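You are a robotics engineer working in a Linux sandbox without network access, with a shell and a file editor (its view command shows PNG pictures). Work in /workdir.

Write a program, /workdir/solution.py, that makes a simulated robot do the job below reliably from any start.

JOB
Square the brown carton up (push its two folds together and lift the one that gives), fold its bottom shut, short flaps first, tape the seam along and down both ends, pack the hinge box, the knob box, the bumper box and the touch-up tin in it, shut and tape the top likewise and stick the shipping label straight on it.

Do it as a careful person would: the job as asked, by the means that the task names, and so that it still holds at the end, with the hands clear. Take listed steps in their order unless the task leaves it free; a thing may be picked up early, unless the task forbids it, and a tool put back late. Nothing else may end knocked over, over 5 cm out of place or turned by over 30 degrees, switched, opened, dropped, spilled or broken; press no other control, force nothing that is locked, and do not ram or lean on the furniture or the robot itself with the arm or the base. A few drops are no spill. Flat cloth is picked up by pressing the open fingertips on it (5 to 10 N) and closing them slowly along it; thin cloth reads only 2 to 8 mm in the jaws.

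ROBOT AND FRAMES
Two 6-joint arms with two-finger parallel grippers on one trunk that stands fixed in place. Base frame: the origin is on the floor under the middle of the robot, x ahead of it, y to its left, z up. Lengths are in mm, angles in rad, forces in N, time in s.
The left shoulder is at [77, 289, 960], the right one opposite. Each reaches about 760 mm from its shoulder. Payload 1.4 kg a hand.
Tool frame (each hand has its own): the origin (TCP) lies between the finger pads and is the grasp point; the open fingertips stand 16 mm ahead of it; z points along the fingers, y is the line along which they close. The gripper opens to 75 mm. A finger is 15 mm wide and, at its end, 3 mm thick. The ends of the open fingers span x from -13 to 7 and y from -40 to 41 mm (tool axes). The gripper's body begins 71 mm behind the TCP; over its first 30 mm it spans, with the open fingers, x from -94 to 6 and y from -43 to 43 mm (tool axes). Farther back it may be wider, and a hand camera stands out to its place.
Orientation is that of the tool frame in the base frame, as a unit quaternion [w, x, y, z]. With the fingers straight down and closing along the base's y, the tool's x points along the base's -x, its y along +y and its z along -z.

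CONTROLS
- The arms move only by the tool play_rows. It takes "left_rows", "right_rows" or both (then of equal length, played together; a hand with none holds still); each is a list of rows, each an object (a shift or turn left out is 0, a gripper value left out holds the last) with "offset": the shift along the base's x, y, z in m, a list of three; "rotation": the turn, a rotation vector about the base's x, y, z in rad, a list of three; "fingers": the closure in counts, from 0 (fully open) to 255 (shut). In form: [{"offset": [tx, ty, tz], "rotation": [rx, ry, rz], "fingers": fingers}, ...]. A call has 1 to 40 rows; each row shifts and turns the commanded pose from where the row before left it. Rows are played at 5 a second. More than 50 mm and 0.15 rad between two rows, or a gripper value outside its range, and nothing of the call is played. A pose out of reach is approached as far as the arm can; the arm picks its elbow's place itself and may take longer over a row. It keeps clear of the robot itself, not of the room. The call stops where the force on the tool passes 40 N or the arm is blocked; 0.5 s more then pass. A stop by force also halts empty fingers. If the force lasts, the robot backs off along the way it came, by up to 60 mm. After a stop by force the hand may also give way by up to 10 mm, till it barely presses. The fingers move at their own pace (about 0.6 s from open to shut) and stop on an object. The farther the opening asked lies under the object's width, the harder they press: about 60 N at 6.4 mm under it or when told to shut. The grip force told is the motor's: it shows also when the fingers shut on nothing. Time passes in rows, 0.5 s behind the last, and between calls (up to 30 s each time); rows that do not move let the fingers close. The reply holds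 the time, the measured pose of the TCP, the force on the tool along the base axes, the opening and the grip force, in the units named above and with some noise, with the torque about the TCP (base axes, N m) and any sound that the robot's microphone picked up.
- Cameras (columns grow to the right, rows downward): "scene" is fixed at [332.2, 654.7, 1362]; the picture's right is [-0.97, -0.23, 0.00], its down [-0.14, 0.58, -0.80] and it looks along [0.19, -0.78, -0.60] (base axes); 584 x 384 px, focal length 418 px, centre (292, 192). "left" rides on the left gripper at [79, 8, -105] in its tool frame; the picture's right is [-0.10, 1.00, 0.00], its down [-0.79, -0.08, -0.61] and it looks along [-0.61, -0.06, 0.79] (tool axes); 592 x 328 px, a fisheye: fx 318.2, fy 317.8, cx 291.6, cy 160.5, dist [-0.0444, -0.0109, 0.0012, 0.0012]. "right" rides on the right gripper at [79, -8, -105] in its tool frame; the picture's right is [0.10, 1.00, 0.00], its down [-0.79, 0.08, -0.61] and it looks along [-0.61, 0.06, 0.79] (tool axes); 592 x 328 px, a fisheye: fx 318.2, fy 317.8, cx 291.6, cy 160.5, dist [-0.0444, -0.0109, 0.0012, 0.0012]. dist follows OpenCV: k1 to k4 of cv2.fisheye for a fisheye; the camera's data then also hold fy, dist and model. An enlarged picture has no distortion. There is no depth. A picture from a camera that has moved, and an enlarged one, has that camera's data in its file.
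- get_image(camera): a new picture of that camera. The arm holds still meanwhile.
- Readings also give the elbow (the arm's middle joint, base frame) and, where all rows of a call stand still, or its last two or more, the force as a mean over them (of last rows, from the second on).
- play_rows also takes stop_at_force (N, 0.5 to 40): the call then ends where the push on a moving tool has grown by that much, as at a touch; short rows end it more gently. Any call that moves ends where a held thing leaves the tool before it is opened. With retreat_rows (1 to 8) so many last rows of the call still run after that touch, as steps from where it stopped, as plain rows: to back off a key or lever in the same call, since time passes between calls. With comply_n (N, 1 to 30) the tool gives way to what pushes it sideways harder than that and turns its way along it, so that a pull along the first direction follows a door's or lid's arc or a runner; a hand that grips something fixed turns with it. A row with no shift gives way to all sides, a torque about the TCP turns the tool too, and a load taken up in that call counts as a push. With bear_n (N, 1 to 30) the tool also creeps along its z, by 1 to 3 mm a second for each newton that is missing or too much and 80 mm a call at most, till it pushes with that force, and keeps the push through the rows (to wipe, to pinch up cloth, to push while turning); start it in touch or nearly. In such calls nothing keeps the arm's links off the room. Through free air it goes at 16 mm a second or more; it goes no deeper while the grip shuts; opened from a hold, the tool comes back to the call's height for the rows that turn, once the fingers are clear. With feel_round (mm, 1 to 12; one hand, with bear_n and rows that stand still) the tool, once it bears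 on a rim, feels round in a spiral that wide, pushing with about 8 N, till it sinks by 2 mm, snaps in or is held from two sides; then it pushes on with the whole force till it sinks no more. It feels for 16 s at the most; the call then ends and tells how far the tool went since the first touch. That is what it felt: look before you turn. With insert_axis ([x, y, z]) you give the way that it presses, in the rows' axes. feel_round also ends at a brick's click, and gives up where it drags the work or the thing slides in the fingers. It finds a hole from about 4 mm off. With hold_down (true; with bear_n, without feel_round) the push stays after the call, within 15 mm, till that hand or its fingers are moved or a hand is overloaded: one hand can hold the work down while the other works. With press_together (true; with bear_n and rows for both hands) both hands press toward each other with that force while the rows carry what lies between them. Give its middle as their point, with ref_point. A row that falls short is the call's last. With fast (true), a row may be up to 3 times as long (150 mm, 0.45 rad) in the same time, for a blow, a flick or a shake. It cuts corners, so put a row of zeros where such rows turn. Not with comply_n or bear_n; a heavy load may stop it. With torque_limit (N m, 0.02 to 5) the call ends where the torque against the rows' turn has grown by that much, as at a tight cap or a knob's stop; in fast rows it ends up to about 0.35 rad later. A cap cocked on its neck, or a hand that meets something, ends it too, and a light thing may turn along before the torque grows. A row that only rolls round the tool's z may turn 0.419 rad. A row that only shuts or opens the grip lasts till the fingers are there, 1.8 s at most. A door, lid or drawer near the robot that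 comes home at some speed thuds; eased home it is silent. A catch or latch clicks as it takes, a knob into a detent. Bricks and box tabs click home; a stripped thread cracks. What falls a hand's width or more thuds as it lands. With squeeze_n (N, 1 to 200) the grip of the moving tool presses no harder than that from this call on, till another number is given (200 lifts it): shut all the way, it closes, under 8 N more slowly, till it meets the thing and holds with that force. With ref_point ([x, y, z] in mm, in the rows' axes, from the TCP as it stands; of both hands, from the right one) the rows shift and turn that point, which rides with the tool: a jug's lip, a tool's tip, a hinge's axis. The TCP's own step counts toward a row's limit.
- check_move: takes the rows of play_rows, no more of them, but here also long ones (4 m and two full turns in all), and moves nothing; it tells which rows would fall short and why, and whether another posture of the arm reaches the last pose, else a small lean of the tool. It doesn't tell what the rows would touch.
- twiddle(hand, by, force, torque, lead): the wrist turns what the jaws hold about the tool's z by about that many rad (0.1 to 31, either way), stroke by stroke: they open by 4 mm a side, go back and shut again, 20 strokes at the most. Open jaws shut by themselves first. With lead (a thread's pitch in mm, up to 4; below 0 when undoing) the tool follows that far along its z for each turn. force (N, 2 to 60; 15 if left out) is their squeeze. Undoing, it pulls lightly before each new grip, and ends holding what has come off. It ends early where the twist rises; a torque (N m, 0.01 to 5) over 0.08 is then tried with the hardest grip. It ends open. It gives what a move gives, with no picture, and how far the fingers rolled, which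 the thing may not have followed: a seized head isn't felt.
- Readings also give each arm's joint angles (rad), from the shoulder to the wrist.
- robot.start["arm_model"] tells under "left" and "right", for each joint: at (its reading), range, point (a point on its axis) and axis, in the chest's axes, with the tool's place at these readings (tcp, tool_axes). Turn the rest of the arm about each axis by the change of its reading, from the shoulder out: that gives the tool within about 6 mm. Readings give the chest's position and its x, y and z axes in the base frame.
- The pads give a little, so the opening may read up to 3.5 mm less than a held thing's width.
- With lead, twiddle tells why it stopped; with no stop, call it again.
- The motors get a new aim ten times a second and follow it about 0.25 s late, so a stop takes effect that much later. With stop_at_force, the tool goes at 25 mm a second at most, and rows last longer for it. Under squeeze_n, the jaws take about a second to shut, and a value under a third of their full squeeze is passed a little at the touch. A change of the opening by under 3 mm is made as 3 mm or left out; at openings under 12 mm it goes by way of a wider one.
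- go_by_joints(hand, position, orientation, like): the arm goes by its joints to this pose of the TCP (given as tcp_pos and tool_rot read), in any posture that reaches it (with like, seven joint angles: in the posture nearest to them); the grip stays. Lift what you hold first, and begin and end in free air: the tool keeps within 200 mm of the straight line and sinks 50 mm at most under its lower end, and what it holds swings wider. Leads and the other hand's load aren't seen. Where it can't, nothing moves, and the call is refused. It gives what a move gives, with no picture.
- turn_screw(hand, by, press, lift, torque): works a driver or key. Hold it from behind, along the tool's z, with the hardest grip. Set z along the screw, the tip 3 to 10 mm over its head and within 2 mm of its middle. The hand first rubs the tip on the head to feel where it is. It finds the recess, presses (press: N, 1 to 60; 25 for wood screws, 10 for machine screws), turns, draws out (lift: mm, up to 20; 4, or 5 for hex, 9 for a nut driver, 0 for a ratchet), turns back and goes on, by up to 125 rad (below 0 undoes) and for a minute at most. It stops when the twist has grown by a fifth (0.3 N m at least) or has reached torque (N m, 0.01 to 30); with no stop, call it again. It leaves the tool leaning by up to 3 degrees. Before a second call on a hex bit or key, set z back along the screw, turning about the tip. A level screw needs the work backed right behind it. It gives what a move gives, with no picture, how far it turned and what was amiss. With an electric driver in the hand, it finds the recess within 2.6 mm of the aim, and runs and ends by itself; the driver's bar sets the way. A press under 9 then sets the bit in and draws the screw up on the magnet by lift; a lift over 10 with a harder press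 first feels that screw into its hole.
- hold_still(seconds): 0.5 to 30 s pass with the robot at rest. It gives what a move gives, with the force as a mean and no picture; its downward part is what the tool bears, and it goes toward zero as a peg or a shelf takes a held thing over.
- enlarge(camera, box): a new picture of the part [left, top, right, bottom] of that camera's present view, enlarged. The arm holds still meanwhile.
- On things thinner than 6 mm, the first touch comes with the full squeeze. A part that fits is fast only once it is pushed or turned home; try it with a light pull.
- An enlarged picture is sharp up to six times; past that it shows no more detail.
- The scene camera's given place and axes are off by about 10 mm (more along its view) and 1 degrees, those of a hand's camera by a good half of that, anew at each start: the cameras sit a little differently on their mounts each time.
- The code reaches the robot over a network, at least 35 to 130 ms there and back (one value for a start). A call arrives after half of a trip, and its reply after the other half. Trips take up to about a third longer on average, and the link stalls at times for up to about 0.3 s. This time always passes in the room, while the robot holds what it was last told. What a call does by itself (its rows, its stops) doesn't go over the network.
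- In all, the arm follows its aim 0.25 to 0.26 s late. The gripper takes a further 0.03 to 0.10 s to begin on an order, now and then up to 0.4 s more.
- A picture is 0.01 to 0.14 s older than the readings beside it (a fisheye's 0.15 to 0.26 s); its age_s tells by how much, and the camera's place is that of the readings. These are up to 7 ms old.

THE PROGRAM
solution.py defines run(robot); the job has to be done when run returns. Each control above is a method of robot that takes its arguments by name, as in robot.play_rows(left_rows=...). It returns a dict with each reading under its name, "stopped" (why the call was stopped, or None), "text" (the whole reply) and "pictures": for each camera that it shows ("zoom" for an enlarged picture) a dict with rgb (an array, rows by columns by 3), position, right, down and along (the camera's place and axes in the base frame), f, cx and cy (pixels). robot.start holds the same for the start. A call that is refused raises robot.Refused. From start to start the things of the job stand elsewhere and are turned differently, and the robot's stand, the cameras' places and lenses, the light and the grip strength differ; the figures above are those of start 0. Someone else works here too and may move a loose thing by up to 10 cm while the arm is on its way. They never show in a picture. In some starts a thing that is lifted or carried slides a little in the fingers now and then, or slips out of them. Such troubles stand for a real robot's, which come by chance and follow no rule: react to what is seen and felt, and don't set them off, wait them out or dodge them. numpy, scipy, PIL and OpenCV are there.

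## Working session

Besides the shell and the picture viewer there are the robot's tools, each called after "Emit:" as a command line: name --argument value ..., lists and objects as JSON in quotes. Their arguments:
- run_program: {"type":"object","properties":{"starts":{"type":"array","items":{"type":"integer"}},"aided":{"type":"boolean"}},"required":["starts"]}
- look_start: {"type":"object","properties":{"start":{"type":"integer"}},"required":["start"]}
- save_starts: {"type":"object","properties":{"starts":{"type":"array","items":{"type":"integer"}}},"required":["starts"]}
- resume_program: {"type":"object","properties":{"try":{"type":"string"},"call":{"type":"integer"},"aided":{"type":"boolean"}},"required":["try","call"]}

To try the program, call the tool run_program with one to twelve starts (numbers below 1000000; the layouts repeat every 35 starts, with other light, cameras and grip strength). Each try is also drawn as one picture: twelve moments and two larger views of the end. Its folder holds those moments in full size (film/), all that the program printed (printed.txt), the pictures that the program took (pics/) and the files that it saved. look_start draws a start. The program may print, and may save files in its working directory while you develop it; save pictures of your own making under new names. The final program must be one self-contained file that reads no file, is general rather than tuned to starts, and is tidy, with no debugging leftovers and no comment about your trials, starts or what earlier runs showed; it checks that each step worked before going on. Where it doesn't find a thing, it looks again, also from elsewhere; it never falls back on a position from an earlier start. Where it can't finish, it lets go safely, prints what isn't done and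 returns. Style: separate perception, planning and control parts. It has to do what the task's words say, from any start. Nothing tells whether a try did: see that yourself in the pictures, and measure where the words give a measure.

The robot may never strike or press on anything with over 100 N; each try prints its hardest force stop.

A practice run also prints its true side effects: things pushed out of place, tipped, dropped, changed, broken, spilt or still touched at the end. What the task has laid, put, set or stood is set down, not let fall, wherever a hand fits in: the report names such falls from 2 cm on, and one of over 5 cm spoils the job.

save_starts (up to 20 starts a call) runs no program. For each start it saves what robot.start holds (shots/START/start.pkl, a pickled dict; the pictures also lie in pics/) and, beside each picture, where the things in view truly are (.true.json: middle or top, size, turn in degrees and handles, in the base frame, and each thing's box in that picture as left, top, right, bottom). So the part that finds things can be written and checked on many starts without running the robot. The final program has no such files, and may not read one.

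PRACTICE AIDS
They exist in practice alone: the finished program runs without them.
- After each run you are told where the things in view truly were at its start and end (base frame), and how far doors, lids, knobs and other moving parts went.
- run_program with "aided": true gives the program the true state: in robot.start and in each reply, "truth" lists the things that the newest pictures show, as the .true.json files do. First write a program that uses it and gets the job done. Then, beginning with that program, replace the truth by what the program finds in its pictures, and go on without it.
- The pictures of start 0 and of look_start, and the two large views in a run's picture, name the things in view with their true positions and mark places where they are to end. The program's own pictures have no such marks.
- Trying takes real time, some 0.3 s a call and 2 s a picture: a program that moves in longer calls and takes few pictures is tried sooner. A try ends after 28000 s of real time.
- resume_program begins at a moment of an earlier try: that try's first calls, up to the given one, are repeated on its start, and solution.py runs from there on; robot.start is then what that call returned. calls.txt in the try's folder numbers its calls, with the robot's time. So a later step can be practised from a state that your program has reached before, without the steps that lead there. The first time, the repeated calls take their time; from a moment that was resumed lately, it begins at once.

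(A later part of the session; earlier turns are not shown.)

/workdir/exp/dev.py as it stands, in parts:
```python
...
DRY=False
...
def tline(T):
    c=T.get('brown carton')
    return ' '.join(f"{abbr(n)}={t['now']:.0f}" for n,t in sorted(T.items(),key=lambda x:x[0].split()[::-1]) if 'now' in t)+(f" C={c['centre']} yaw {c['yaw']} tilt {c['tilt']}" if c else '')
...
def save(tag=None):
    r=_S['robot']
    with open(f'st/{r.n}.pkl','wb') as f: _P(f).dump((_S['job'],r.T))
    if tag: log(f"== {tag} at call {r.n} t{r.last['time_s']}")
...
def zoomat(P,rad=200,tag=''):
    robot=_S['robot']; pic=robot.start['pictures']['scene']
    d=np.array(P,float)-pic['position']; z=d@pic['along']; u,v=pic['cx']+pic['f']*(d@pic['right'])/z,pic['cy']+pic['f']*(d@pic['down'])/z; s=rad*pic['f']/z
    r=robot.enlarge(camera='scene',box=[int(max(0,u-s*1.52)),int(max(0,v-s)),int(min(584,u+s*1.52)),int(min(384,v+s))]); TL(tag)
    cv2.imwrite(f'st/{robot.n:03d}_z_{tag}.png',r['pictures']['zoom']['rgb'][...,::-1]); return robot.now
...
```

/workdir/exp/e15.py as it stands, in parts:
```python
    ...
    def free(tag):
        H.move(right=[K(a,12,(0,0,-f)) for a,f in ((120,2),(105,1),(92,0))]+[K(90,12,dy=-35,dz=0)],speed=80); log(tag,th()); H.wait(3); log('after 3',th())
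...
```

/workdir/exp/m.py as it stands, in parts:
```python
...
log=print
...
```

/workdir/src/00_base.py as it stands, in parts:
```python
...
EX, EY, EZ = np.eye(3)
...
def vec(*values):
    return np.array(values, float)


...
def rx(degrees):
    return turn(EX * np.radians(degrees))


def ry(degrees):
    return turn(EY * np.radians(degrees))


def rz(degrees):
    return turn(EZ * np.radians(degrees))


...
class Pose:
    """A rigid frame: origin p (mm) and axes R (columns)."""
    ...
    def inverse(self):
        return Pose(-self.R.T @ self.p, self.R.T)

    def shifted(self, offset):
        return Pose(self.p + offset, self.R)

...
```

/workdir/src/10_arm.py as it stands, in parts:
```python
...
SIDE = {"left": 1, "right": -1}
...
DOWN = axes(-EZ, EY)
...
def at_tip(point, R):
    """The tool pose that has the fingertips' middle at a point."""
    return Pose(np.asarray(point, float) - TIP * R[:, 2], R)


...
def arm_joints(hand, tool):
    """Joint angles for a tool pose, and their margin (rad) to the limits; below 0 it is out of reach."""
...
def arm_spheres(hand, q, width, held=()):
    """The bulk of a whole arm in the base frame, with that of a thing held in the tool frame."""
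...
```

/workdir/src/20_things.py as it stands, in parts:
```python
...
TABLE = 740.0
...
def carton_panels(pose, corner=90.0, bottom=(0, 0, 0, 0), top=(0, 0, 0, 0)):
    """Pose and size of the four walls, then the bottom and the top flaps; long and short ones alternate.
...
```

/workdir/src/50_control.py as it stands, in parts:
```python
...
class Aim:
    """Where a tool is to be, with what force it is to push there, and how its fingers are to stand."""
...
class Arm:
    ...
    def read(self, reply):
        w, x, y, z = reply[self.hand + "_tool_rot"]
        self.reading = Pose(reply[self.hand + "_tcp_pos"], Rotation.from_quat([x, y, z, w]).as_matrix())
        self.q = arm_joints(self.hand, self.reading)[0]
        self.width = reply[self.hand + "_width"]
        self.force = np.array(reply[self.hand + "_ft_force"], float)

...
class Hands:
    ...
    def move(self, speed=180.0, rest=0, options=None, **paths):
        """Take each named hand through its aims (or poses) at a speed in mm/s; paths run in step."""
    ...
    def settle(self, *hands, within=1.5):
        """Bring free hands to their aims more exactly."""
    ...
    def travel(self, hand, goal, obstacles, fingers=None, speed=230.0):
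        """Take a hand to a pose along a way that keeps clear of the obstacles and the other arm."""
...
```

```bash
cd /workdir
cat >> exp/dev.py <<'E'
def gauge():
    job=_S['job']
    if not hasattr(job,'gauge'): job.gauge=Pose((419.85,163.57,0),rz(-88.84))@Pose((425,155,0),rz(-90)).inverse()
    return job.gauge
def true_carton(look=True):
    """frame with +z toward the designated bottom"""
    r=_S['robot']
    if look and not DRY: r.get_image(camera='scene')
    T=r.T if DRY else r.now; th=next((T[n]['now'] for n in ('left wall','right wall') if n in T),None) or 180-T['back wall']['now']
    P=carton_panels(Pose(),th); a=[];b=[]
    for i,n in enumerate(('front','right','back','left')):
        w='brown carton' if i==0 else n+' wall'
        if w in T: a.append(P[i][0].p); b.append(T[w]['centre'])
        for e,s in (('bottom',1),('top',-1)):
            if f'{n} {e} flap' in T and not DRY: a.append(P[i][0].p+s*EZ*P[i][1][2]/2); b.append(T[f'{n} {e} flap']['pivot'])
    a=np.array(a); b=np.array(b); R=Rotation.align_vectors(b-b.mean(0),a-a.mean(0))[0].as_matrix()
    C=gauge()@Pose(b.mean(0)-R@a.mean(0),R); log('  C',C.p,'x',C.R[:,0]*100,'z',C.R[:,2]*100,tline(T)); return C
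E
cat > exp/s5.py <<'E'
exec(open('/workdir/exp/m.py').read())
def clampR(h,pitch,a): s=SIDE[h]; return ry(pitch)@rz(s*a)@rx(-90*s)@DOWN
for x in (380,430,480,530):
  for y in (0,40,80):
    row=[]
    for z0,z1 in ((829,877),(877,829)):
      best=(-9,)
      for pitch in range(5,50,5):
        for a in (15,20,25,30,35):
          m=9;c=999
          for t in np.linspace(0,1,7):
            for h in SIDE:
              z=np.interp(t,(0,.3,.7,1),(z0,930,930,z1)); q,mm=arm_joints(h,at_tip((x,y+SIDE[h]*124,z),clampR(h,pitch+90*t,a))); m=min(m,mm); S=arm_spheres(h,q,45); c=min(c,(S[:,2]-S[:,3]).min()-740)
          best=max(best,(round(m,2),pitch,a,round(c)))
      row.append(tuple(map(float,best)))
    print(x,y,row)
E
python3 exp/s5.py
```

```text
380 0 [(0.34, 35.0, 25.0, 32.0), (0.43, 35.0, 30.0, 41.0)]
380 40 [(0.17, 35.0, 25.0, 32.0), (0.27, 35.0, 30.0, 41.0)]
380 80 [(0.07, 30.0, 35.0, 44.0), (0.07, 40.0, 35.0, 49.0)]
430 0 [(0.36, 25.0, 25.0, 34.0), (0.48, 25.0, 30.0, 44.0)]
430 40 [(0.2, 25.0, 25.0, 34.0), (0.3, 25.0, 35.0, 54.0)]
430 80 [(0.08, 20.0, 30.0, 39.0), (0.12, 25.0, 35.0, 54.0)]
480 0 [(0.33, 20.0, 25.0, 35.0), (0.42, 20.0, 30.0, 46.0)]
480 40 [(0.22, 15.0, 25.0, 37.0), (0.31, 15.0, 30.0, 48.0)]
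480 80 [(0.09, 15.0, 35.0, 43.0), (0.16, 15.0, 35.0, 58.0)]
530 0 [(0.29, 10.0, 25.0, 39.0), (0.32, 5.0, 25.0, 41.0)]
530 40 [(0.21, 5.0, 25.0, 41.0), (0.26, 5.0, 25.0, 41.0)]
530 80 [(0.12, 5.0, 35.0, 43.0), (0.19, 5.0, 35.0, 63.0)]
```

```bash
cd /workdir && cat > exp/e16.py <<'E'
def main(robot,job,H):
    Z=lambda t='': zoomat([430,30,860],230,t)
    C=true_carton()
    for h in SIDE: H[h].contact=vec(4,0,16)
    job.obstacles['carton']=(C,(248,178,275)); job.obstacles['things']=(Pose((600,0,TABLE)),(900,1500,110))
    B0=Pose(C.p,rz(C.yaw+90)); up=25
    def clamp(B,f,out=0):
        return {h:Aim(B@Pose((0,s*(123.7+out),up),ry(25)@rz(s*27)@rx(-90*s)@DOWN)@Pose(-H[h].contact),B.R@vec(0,-s*f,0)) for h,s in SIDE.items()}
    def path(Bs,f):
        c=[clamp(B,f) for B in Bs]; return {h:[x[h] for x in c] for h in SIDE}
    for h in SIDE: job.travel(h,clamp(B0,0,30)[h].pose,45)
    H.move(**clamp(B0,0,8),speed=60); H.settle('left','right',within=3)
    H.move(**clamp(B0,0),speed=40); H.move(**clamp(B0,6),speed=40); Z(); save('clamped')
    W=vec(430,10,0)
    H.move(**path([B0.shifted((0,0,45)),Pose(W+(0,0,912),ry(25)),Pose(W+(0,0,922),ry(50))],6),speed=110); true_carton(); Z()
    H.move(**path([Pose(W+(0,0,915),ry(75)),Pose(W+(0,0,895),ry(90))],6),speed=110,rest=2); true_carton(); Z()
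    E=Pose(W+(0,0,876),ry(90))
    H.move(**path([E],6),speed=40); H.move(**path([E],0),speed=40); H.move(**clamp(E,0,35),speed=60); true_carton(); Z(); save('end')
E
./mk e16 030_start8 86
```

```text
dry ok, rows 69
```

Emit:
resume_program --try "030_start8" --call 86 --aided true

```text
start 8: the program ran to its end; ended at 167 s after 20 calls; force stops 0; side effects: none; picture: runs/031_start8/film.png
truly, at the start (base frame, mm): brown carton middle [425.0, 155.0, 742.0], turned -90.0 degrees; hinge box middle [325.0, -199.0, 762.0], turned -158.0 degrees; brown carton inside top [380.0, 155.0, 828.0], turned -90.0 degrees; knob box middle [343.0, -383.0, 765.0], turned -12.0 degrees; bumper box middle [368.0, -297.0, 754.0], turned 104.0 degrees; touch-up tin middle [454.0, -314.0, 758.0], turned -143.0 degrees; shipping label middle [615.0, -260.0, 815.0], turned -90.0 degrees; brown carton front bottom flap middle [331.0, 155.0, 742.0], turned to 0.0 degrees (shut 90.0, open 0.0); brown carton left bottom flap middle [335.0, 190.0, 749.0], turned to 0.0 degrees (shut 90.0, open 0.0); brown carton back bottom flap middle [331.0, -15.0, 752.0], turned to 0.0 degrees (shut 90.0, open 0.0); brown carton left wall middle [425.0, 190.0, 749.0], turned to 2.0 degrees (shut 90.0, open 0.0); brown carton back wall middle [425.0, -15.0, 752.0], turned to 178.0 degrees (shut 90.0, open 0.0); brown carton front top flap middle [519.0, 155.0, 742.0], turned to 0.0 degrees (shut 90.0, open 0.0); brown carton left top flap middle [515.0, 190.0, 749.0], turned to 0.0 degrees (shut 90.0, open 0.0); brown carton back top flap middle [519.0, -15.0, 752.0], turned to 0.0 degrees (shut 90.0, open 0.0); red tape gun middle [444.0, 402.0, 769.0], turned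 5.0 degrees
truly, at the end (base frame, mm): brown carton middle [343.0, 3.0, 876.0], turned -91.0 degrees; hinge box middle [325.0, -199.0, 762.0], turned -158.0 degrees; brown carton inside top [430.0, 2.0, 921.0], turned -91.0 degrees; knob box middle [343.0, -383.0, 765.0], turned -12.0 degrees; bumper box middle [368.0, -297.0, 754.0], turned 104.0 degrees; touch-up tin middle [454.0, -314.0, 758.0], turned -143.0 degrees; shipping label middle [615.0, -260.0, 815.0], turned -90.0 degrees; brown carton right wall middle [429.0, -120.0, 876.0], turned to 89.8 degrees (shut 90.0, open 0.0); brown carton left wall middle [432.0, 124.0, 876.0], turned to 89.8 degrees (shut 90.0, open 0.0); brown carton left bottom flap middle [432.0, 124.0, 966.0], turned to -0.0 degrees (shut 90.0, open 0.0); brown carton right bottom flap middle [429.0, -120.0, 966.0], turned to -0.0 degrees (shut 90.0, open 0.0); brown carton right top flap middle [429.0, -120.0, 787.0], turned to -0.0 degrees (shut 90.0, open 0.0); brown carton left top flap middle [432.0, 124.0, 787.0], turned to -0.0 degrees (shut 90.0, open 0.0); brown carton back wall middle [517.0, 1.0, 876.0], turned to 90.2 degrees (shut 90.0, open 0.0); brown carton back bottom flap middle [517.0, 1.0, 970.0], turned to 0.0 degrees (shut 90.0, open 0.0); brown carton back top flap middle [517.0, 1.0, 783.0], turned to 0.2 degrees (shut 90.0, open 0.0)
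truly, parts that move: brown carton front bottom flap turns from 90 (shut) to 0 (open) degrees: 0 at the start, 0 to 0.2 on the way, 0.1 at the end; brown carton left bottom flap turns from 90 (shut) to 0 (open) degrees: 0 at the start, 0 to 0 on the way, -0 at the end; brown carton back bottom flap turns from 90 (shut) to 0 (open) degrees: 0 at the start, 0 to 0 on the way, 0 at the end; brown carton left wall turns from 90 (shut) to 0 (open) degrees: 2 at the start, 2 to 135 on the way, 89.8 at the end; brown carton back wall turns from 90 (shut) to 0 (open) degrees: 178 at the start, 45 to 178 on the way, 90.2 at the end; brown carton front top flap turns from 90 (shut) to 0 (open) degrees: 0 at the start, 0 to 0 on the way, 0 at the end; brown carton left top flap turns from 90 (shut) to 0 (open) degrees: 0 at the start, 0 to 0 on the way, -0 at the end; brown carton back top flap turns from 90 (shut) to 0 (open) degrees: 0 at the start, 0 to 0.2 on the way, 0.2 at the end
```

```bash
cd /workdir && W=170 ./last "^#|C |==|STOP|TEXT|ERR" 4 0.7
```

```text
runs/031_start8/
  C [419.8  33.2 828.7] x [  4.5 -99.9  -0.1] z [-99.9  -4.5   0.1] BBF=0 LBF=-0 RBF=-0 BTF=0 LTF=-0 RTF=-0 BW=89 LW=91 RW=91 C=[422.0, 23.0, 742.0] yaw -89.0 tilt 0
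#88 t147.8 l aim [412.8 186.7 853.7] err [-4.4 -2.3 -6.9] [0.1 1.2 0. ] F [0.  0.3 3.1] w 44.9
#89 t151.6 r aim [ 426.7 -120.3  853.7] err [-4.8 -0.  -6.8] [ 0.1  1.9 -0.2] F [ 0.5 -1.2  2.6] w 45.2
#90 t152.6 l aim [413.8 164.8 853.7] err [-4.6 -3.6 -4.3] [-0.2  1.  -0.8] F [0.8 2.4 2.3] w 44.9
#90 t152.6 r aim [425.7 -98.4 853.7] err [-4.6  0.1 -4.2] [0.3 0.9 0.6] F [ 0.7 -1.3  3.1] w 45.2
#92 t154.7 l aim [413.8 164.8 853.7] err [ 2.8  0.7 -0.4] [ 0.3 -0.8  0.2] F [-0.3 -1.3 -3.2] w 44.9
#92 t154.7 r aim [425.7 -98.4 853.7] err [ 0.4 -0.1 -1.3] [-0.2  0.1 -0.3] F [-1.3 -0.3 -4.5] w 45.2
#93 t155.6 l aim [414.2 156.8 853.7] err [-1.4  0.1 -2.3] [-0.   0.3 -0. ] F [0.5 2.6 3.8] w 44.9
#93 t155.6 r aim [425.4 -90.4 853.7] err [ 0.3 -0.6  0.6] [ 0.1  0.3 -0.1] F [-2.8 -2.4  3.4] w 45.2
#94 t156.8 l aim [414.2 156.8 853.7] err [-0.2  0.2 -2.7] [-0.2  0.5  0.4] F [0.4 6.9 3.4] w 44.9
#94 t156.8 r aim [425.4 -90.4 853.7] err [ 2.4 -2.1  1.3] [ 0.1  0.1 -0.6] F [-2.6 -8.2  2.1] w 45.2
== clamped at call 95 t156.8
#96 t160.1 l aim [449.2 133.7 938.1] err [ 1.9  1.5 -4.4] [ 0.5 -1.4  0.1] F [-7.1  3.4 -0.1] w 44.9
#96 t160.1 r aim [ 449.2 -113.7  938.1] err [ 4.4  0.  -6.4] [-1.  -0.9 -0.2] F [-6.2 -2.5 -0.9] w 45.2
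  C [432.8  11.7 916.8] x [   0.4 -100.    -1.6] z [-66.2  -1.5  74.9] BBF=0 LBF=-0 RBF=-0 BTF=0 LTF=-0 RTF=-0 BW=90 LW=90 RW=90 C=[370.0, 4.0, 859.0] yaw -91.0 tilt 49
#99 t163.0 l aim [455.  133.7 895. ] err [-0.3  1.4 -4.9] [ 0.7 -0.1 -0. ] F [-6.4  4.2  0.8] w 44.9
#99 t163.0 r aim [ 455.  -113.7  895. ] err [-2.4 -0.3 -8.1] [-0.9  0.1  0.5] F [-8.8 -3.8  0.2] w 45.2
  C [429.   11.4 889.1] x [  -1.2 -100.    -1.7] z [ -2.4  -1.6 100. ] BBF=0 LBF=-0 RBF=-0 BTF=0 LTF=-0 RTF=-0 BW=89 LW=91 RW=91 C=[344.0, 4.0, 887.0] yaw -92.0 tilt 89
#102 t164.3 l aim [455.  133.7 876. ] err [-2.8  1.1 -0.8] [0.6 1.2 0. ] F [-0.4  7.4  4.7] w 44.9
#102 t164.3 r aim [ 455.  -113.7  876. ] err [-0.7 -0.4  0.8] [ 0.1  1.2 -0.1] F [-0.7 -7.   5.1] w 45.2
#103 t165.5 l aim [455.  133.7 876. ] err [-3.5  0.3 -0.8] [ 0.4  1.3 -0.1] F [-1.7  0.4  3.7] w 44.9
#103 t165.5 r aim [ 455.  -113.7  876. ] err [-0.3 -0.4 -0.2] [ 0.6  0.8 -0.3] F [-1.7  0.1  2.3] w 45.2
#104 t166.7 l aim [455.  168.7 876. ] err [ 2.1 -0.3 -3.1] [0.2 0.3 0.4] F [-7.3 -4.6  1.5] w 44.9
#104 t166.7 r aim [ 455.  -148.7  876. ] err [ 1.7 -0.  -2.5] [-0.3  0.3 -0.4] F [-7.5  3.7  2.5] w 45.2
  C [428.3  10.8 876.3] x [   0.9 -100.     0. ] z [ -0.1  -0.  100. ] BBF=0 LBF=-0 RBF=-0 BTF=0 LTF=-0 RTF=-0 BW=90 LW=90 RW=90 C=[343.0, 3.0, 876.0] yaw -91.0 tilt 90
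== end at call 106 t166.7
```

View /workdir/v/a.png

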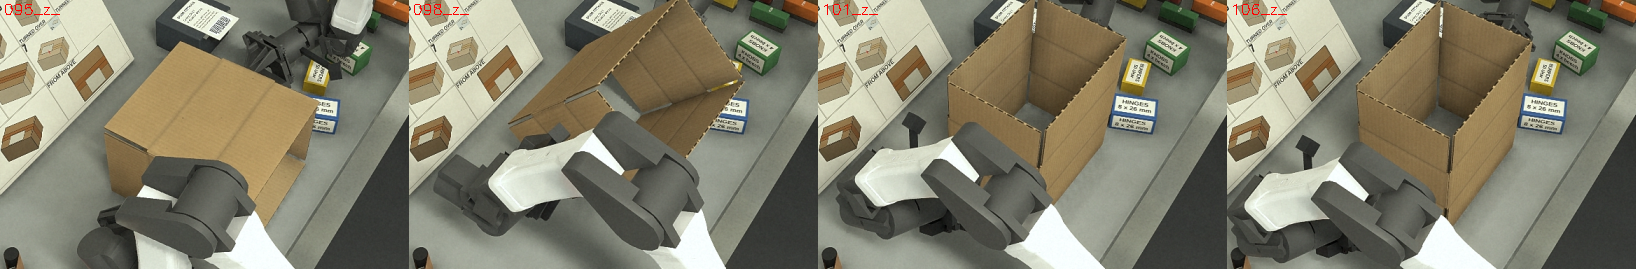

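```bash
cd /workdir; ls; wc -l src/* exp/*.py; cat mk last
```

```text
__pycache__
dry.py
exp
last
mk
mont.py
pics
runs
shots
solution.py
src
start0
tile.py
v
  104 src/00_base.py
  158 src/10_arm.py
   51 src/20_things.py
  124 src/30_see.py
  119 src/35_find.py
   38 src/40_plan.py
  179 src/50_control.py
   56 src/60_job.py
   20 exp/c1.py
   39 exp/c2.py
   55 exp/c3.py
   31 exp/c4.py
   26 exp/c5.py
   36 exp/c6.py
   14 exp/c7.py
  102 exp/dev.py
   19 exp/e1.py
   27 exp/e10.py
   20 exp/e11.py
    6 exp/e12.py
   33 exp/e13.py
   25 exp/e14.py
   16 exp/e15.py
   18 exp/e16.py
   27 exp/e2.py
   12 exp/e3.py
   12 exp/e3b.py
   19 exp/e3c.py
   24 exp/e4.py
   21 exp/e5.py
   15 exp/e5b.py
   24 exp/e6.py
   18 exp/e7.py
   24 exp/e8.py
   12 exp/e9.py
   48 exp/kin.py
   36 exp/lib0.py
   18 exp/m.py
   21 exp/s1.py
   11 exp/s2.py
   36 exp/s3.py
   19 exp/s4.py
   16 exp/s5.py
   25 exp/t.py
   33 exp/t2.py
 1787 total
#!/bin/bash
# mk expfile [try call]: build a development solution.py
cd /workdir
{ cat src/[0-8]*.py; if [ -n "$2" ]; then echo "RESUME=('$2',$3)"; else echo "RESUME=None"; fi; cat exp/dev.py exp/$1.py; } > solution.py
python3 -m py_compile solution.py && { [ -n "$NODRY" ] || ./dry.py 2>&1 | tail -12; }
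#!/bin/bash
# show log of newest run (filter $1) and montage its pictures ($2 cols, $3 scale)
cd /workdir; rm -f v/a.png; d=$(ls -d runs/*/ | tail -1); echo $d; grep -E "${1:-.}" $d/log.txt | cut -c1-${W:-150}; tail -5 $d/printed.txt; ls $d/st/*.png >/dev/null 2>&1 && ./tile.py v/a.png ${2:-3} ${3:-0.8} $d/st/*.png
```

```bash
cd /workdir; cat src/00_base.py src/10_arm.py src/20_things.py
```

```text
"""Erect, tape, pack, close and label a carton with two soft arms."""
import copy
import functools
import itertools

import cv2
import numpy as np
from scipy import ndimage
from scipy.spatial.transform import Rotation

# ----------------------------------------------------------------------------
# Geometry
# ----------------------------------------------------------------------------

EX, EY, EZ = np.eye(3)


class Failure(Exception):
    """A step did not work and could not be put right."""


def vec(*values):
    return np.array(values, float)


def unit(v):
    v = np.asarray(v, float)
    return v / np.linalg.norm(v)


def cross(a, b):
    return a[..., [1, 2, 0]] * b[..., [2, 0, 1]] - a[..., [2, 0, 1]] * b[..., [1, 2, 0]]


def turn(rotvec):
    return cv2.Rodrigues(np.array(rotvec, float))[0]


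def turn_vector(matrix):
    return Rotation.from_matrix(matrix).as_rotvec()


def rx(degrees):
    return turn(EX * np.radians(degrees))


def ry(degrees):
    return turn(EY * np.radians(degrees))


def rz(degrees):
    return turn(EZ * np.radians(degrees))


def sind(degrees):
    return np.sin(np.radians(degrees))


def cosd(degrees):
    return np.cos(np.radians(degrees))


def wrap(degrees, period=360.0):
    return (degrees + period / 2) % period - period / 2


class Pose:
    """A rigid frame: origin p (mm) and axes R (columns)."""

    def __init__(self, p=(0, 0, 0), R=None):
        self.p = np.array(p, float)
        self.R = np.eye(3) if R is None else np.array(R, float)

    def __matmul__(self, other):
        return Pose(self.p + self.R @ other.p, self.R @ other.R)

    def __call__(self, points):
        return np.asarray(points, float) @ self.R.T + self.p

    def inverse(self):
        return Pose(-self.R.T @ self.p, self.R.T)

    def shifted(self, offset):
        return Pose(self.p + offset, self.R)

    def blend(self, other, t):
        return Pose(self.p + t * (other.p - self.p), turn(t * turn_vector(other.R @ self.R.T)) @ self.R)

    def gap(self, other):
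        """Distance (mm) and angle (rad) to another frame."""
        return np.linalg.norm(other.p - self.p), np.linalg.norm(turn_vector(other.R @ self.R.T))

    @property
    def yaw(self):
        return np.degrees(np.arctan2(self.R[1, 0], self.R[0, 0]))


def axes(z, y):
    """Tool axes with the fingers along z, closing as nearly as may be along y."""
    z = unit(z)
    y = unit(np.asarray(y, float) - z * np.dot(y, z))
    return np.column_stack([cross(y, z), y, z])


# ----------------------------------------------------------------------------
# Model of the arms
# ----------------------------------------------------------------------------

SIDE = {"left": 1, "right": -1}
OTHER = {"left": "right", "right": "left"}
DOWN = axes(-EZ, EY)
TIP = 16.0
UPPER_ARM, FOREARM, FOREARM_BEND, WRIST, HAND, HAND_OFFSET = 264.0, 252.2, 0.2402, 74.0, 166.3, 44.1
JOINT_RANGE = np.array([[-2.58, 3.02], [-1.536, 2.059], [0.035, 3.054],
                        [-1.536, 1.536], [0.035, 3.107], [-2.059, 2.059]])
JOINT_STIFFNESS = vec(80, 80, 80, 11, 11, 11)
JOINT_LAG = vec(8.3, 10, 10, 20, 17, 13) / 1000
JOINT_LAG_PER_NM = vec(0, 2, 2, 0, 0, 0) / 1000
GEAR_GIVE = vec(2.5, 0.8, 1.3, 5, 7, 6) / 1000
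GEAR_PLAY = vec(1.2, 0, 0, 1.2, 1.2, 0.5) / 1000
FINGER_CORNERS = np.array([(6.5, -39.3, 15.5), (6.5, 39.3, 15.5)])


def at_tip(point, R):
    """The tool pose that has the fingertips' middle at a point."""
    return Pose(np.asarray(point, float) - TIP * R[:, 2], R)


def arm_chain(hand, q):
    """Tool pose, and a point and the axis of each joint, at the joint angles q."""
    side = SIDE[hand]
    out = vec(np.cos(q[0]), -side * np.sin(q[0]), 0)
    across = vec(-out[1], out[0], 0)

    def along(angle):
        return np.sin(angle) * out + np.cos(angle) * EZ

    pitch, swing, roll = q[1] + q[2] + q[3], side * (q[4] - np.pi / 2), -side * q[5]
    z = np.cos(swing) * along(pitch) + np.sin(swing) * across
    x0 = along(pitch + np.pi / 2)
    y0 = np.cos(swing) * across - np.sin(swing) * along(pitch)
    x, y = np.cos(roll) * x0 + np.sin(roll) * y0, np.cos(roll) * y0 - np.sin(roll) * x0
    foot = vec(60, 300 * side, 960)
    shoulder = foot + 20 * out
    elbow = shoulder + UPPER_ARM * along(q[1])
    wrist = elbow + FOREARM * along(q[1] + q[2] - FOREARM_BEND)
    knuckle = wrist + WRIST * along(pitch)
    tool = Pose(knuckle + HAND * z + HAND_OFFSET * x, np.column_stack([x, y, z]))
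    return (tool, np.array([foot, shoulder, elbow, wrist, knuckle, knuckle]),
            np.array([-side * EZ, across, across, across, -side * x0, -side * z]))


def arm_joints(hand, tool):
    """Joint angles for a tool pose, and their margin (rad) to the limits; below 0 it is out of reach."""
    side, z = SIDE[hand], tool.R[:, 2]
    knuckle = tool.p - HAND * z - HAND_OFFSET * tool.R[:, 0] - vec(60, 300 * side, 960)
    heading = np.arctan2(knuckle[1], knuckle[0])
    out = vec(np.cos(heading), np.sin(heading), 0)
    across = vec(-out[1], out[0], 0)
    pitch = np.arctan2(z @ out, z[2]) % (2 * np.pi)
    swing = np.arcsin(np.clip(z @ across, -1, 1))
    reach, height = knuckle @ out - WRIST * np.sin(pitch) - 20, knuckle[2] - WRIST * np.cos(pitch)
    span = np.hypot(reach, height)
    bend = np.arccos(np.clip((span ** 2 - UPPER_ARM ** 2 - FOREARM ** 2) / (2 * UPPER_ARM * FOREARM), -1, 1))
    lean = np.arctan2(reach, height) - np.arctan2(FOREARM * np.sin(bend), UPPER_ARM + FOREARM * np.cos(bend))
    x0 = np.cos(pitch) * out - np.sin(pitch) * EZ
    roll = np.arctan2(-x0 @ tool.R[:, 1], x0 @ tool.R[:, 0])
    q = vec(-side * heading, lean, bend + FOREARM_BEND, pitch - lean - bend - FOREARM_BEND,
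            np.pi / 2 + side * swing, -side * roll)
    margin = min((q - JOINT_RANGE[:, 0]).min(), (JOINT_RANGE[:, 1] - q).min(), (UPPER_ARM + FOREARM - span) / 150)
    return q, margin


def joint_torques(hand, q, point, force):
    """Torques (N m) with which the joints exert a force at a point given in the tool frame."""
    tool, points, joint_axes = arm_chain(hand, q)
    return cross(joint_axes, tool(point) - points) @ force / 1000


def weight_torques(hand, q):
    """Torques (N m) that the arm's own weight puts on the joints."""
    tool, points, joint_axes = arm_chain(hand, q)
    masses = ((1, 1.47, (points[1] + points[2]) / 2), (2, 0.98, (points[2] + points[3]) / 2),
              (3, 0.47, 0.2 * points[3] + 0.8 * points[4] + 55 * SIDE[hand] * joint_axes[4]),
              (4, 0.4, points[4]), (5, 0.7, tool((-34, 0, -86))))
    torques = np.zeros(6)
    for link, mass, centre in masses:
        torques[:link + 1] -= 9.81e-3 * mass * cross(joint_axes, centre - points)[:link + 1, 2]
    return torques


def camera_mount(hand):
    """The hand camera's place in the tool frame, as designed."""
    return Pose(R=rz(5.7 * SIDE[hand])) @ Pose((79.7, 0, -105.1), axes((-0.612, 0, 0.791), (-0.791, 0, -0.612)))


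class Build:
    """How one arm differs from its design: its joints' zeros, its seat and its camera's mount."""

    USUAL = np.r_[0, 0.011, -0.005, np.zeros(7), -0.02, np.zeros(7)]
    SPREAD = np.r_[[0.015] * 3, [0.035] * 3, 7, 4, 4, 0.006, 0.008, 0.003, [5] * 3, [0.012] * 3]

    def __init__(self, hand, errors=USUAL):
        self.hand, self.errors = hand, errors
        foot = vec(60, 300 * SIDE[hand], 960)
        self.seat = Pose(foot + errors[6:9], turn(errors[9:12])) @ Pose(-foot)
        self.mount = camera_mount(hand) @ Pose(errors[12:15], turn(errors[15:18]))

    def twist(self, torques):
        """How far the joints stand from their readings while they bear these torques."""
        return self.errors[:6] + GEAR_GIVE * torques + GEAR_PLAY * np.tanh(torques / 0.03)

    def tool(self, q, torques):
        return self.seat @ arm_chain(self.hand, q + self.twist(torques))[0]

    def joints(self, tool):
        return arm_joints(self.hand, self.seat.inverse() @ tool)


def spheres_along(start, end, radius, count):
    return np.column_stack([np.linspace(start, end, count), np.linspace(*np.broadcast_to(radius, 2), count)])


def placed(pose, spheres):
    return np.column_stack([pose(spheres[:, :3]), spheres[:, 3]])


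@functools.lru_cache(None)
def hand_spheres(width):
    """The gripper's bulk in the tool frame, as rows of x, y, z and radius."""
    parts = [spheres_along((-44, 0, -112), (-44, 0, -170), 33, 3), spheres_along((0, 0, -125), (70, 0, -122), 8, 5),
             [(90, 0, -118, 21)]]
    for side in (-1, 1):
        y = side * width / 2
        parts += [spheres_along((-1, y, 9), (-9, y + side * 6, -62), (7, 15), 5),
                  spheres_along((-14, y, -10), (-68, y + side * 6, -66), (8, 15), 5),
                  spheres_along((-10, side * 28, -86), (-78, side * 28, -86), 18, 4),
                  [(-44 + side * 34, 0, -86, 18)]]
    return np.vstack(parts)


def arm_spheres(hand, q, width, held=()):
    """The bulk of a whole arm in the base frame, with that of a thing held in the tool frame."""
    tool, (_, shoulder, elbow, wrist, knuckle, _), joint_axes = arm_chain(hand, q)
    motor = SIDE[hand] * joint_axes[4]
    crook = elbow + 60 * cross(unit(wrist - elbow), joint_axes[1])
    return np.vstack([placed(tool, np.vstack([hand_spheres(round(width)), *held])),
                      spheres_along(knuckle + 40 * motor, knuckle + 70 * motor, 34, 2),
                      spheres_along(wrist, knuckle + 50 * motor, (42, 34), 3), spheres_along(crook, wrist, 36, 7),
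                      spheres_along(shoulder, elbow, 48, 6)])


def sphere_gap(a, b):
    return (np.linalg.norm(a[:, None, :3] - b[:, :3], axis=2) - a[:, 3:] - b[:, 3]).min()


def box_gap(spheres, pose, size):
    """Least distance between spheres and a box with its middle at a pose."""
    beyond = np.abs((spheres[:, :3] - pose.p) @ pose.R) - np.asarray(size) / 2
    return (np.linalg.norm(np.maximum(beyond, 0), axis=1) + np.minimum(beyond.max(1), 0) - spheres[:, 3]).min()


# ----------------------------------------------------------------------------
# Models of the things
# ----------------------------------------------------------------------------

TABLE = 740.0
LENGTH, WIDTH, WALL, FLAP, CARD = 240.0, 170.0, 101.4, 86.0, 3.7
SLOT = 3.5
FLAT = 2.1
GOODS = {"hinge box": ("blue", (85, 52, 45)), "knob box": ("green", (75, 52, 50)),
         "bumper box": ("yellow", (70, 45, 28)), "touch-up tin": ("orange", (54, 54, 36))}


def block(pose, size):
    """A box as a solid: its middle, followed by the half edges that span it."""
    return np.vstack([pose.p, (pose.R * np.asarray(size) / 2).T])


def drum(pose, radius, height):
    """A cylinder about the pose's z as a solid."""
    angles = np.arange(10) * np.pi / 10
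    edges = radius * np.pi / 20 * np.column_stack([np.cos(angles), np.sin(angles), 0 * angles])
    return np.vstack([pose.p, np.vstack([edges, EZ * height / 2]) @ pose.R.T])


def carton_panels(pose, corner=90.0, bottom=(0, 0, 0, 0), top=(0, 0, 0, 0)):
    """Pose and size of the four walls, then the bottom and the top flaps; long and short ones alternate.

    The carton's x runs along its long walls and its z from bottom to top; corner is the angle at the two folds.
    """
    short = vec(cosd(corner), sind(corner), 0)
    walls, flaps = [], {-1: [], 1: []}
    for index, (middle, along) in enumerate(((-short * WIDTH / 2, EX), (EX * LENGTH / 2, short),
                                             (short * WIDTH / 2, -EX), (-EX * LENGTH / 2, -short))):
        span, height = (WIDTH, WALL - 2 * CARD) if index % 2 else (LENGTH, WALL)
        inward = vec(-along[1], along[0], 0)
        middle = middle - inward * CARD / 2
        walls.append((pose @ Pose(middle, np.column_stack([along, inward, EZ])), (span, CARD, height)))
        for end, angle in ((-1, bottom[index]), (1, top[index])):
            up = cosd(angle) * EZ + end * sind(angle) * inward
            normal = cosd(angle) * inward - end * sind(angle) * EZ
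            flap = Pose(middle + end * (EZ * height + up * FLAP) / 2, np.column_stack([along, normal, up]))
            flaps[end].append((pose @ flap, (span - 2 * SLOT, CARD, FLAP)))
    return walls + flaps[-1] + flaps[1]


def lying_carton(x, y, yaw, corner):
    """Pose of a carton that lies on a long wall with that wall's middle at x, y and its own x at a yaw."""
    R = rz(yaw) @ rx(90)
    return Pose(vec(x, y, TABLE + CARD) + R @ vec(cosd(corner), sind(corner), 0) * WIDTH / 2, R)
```

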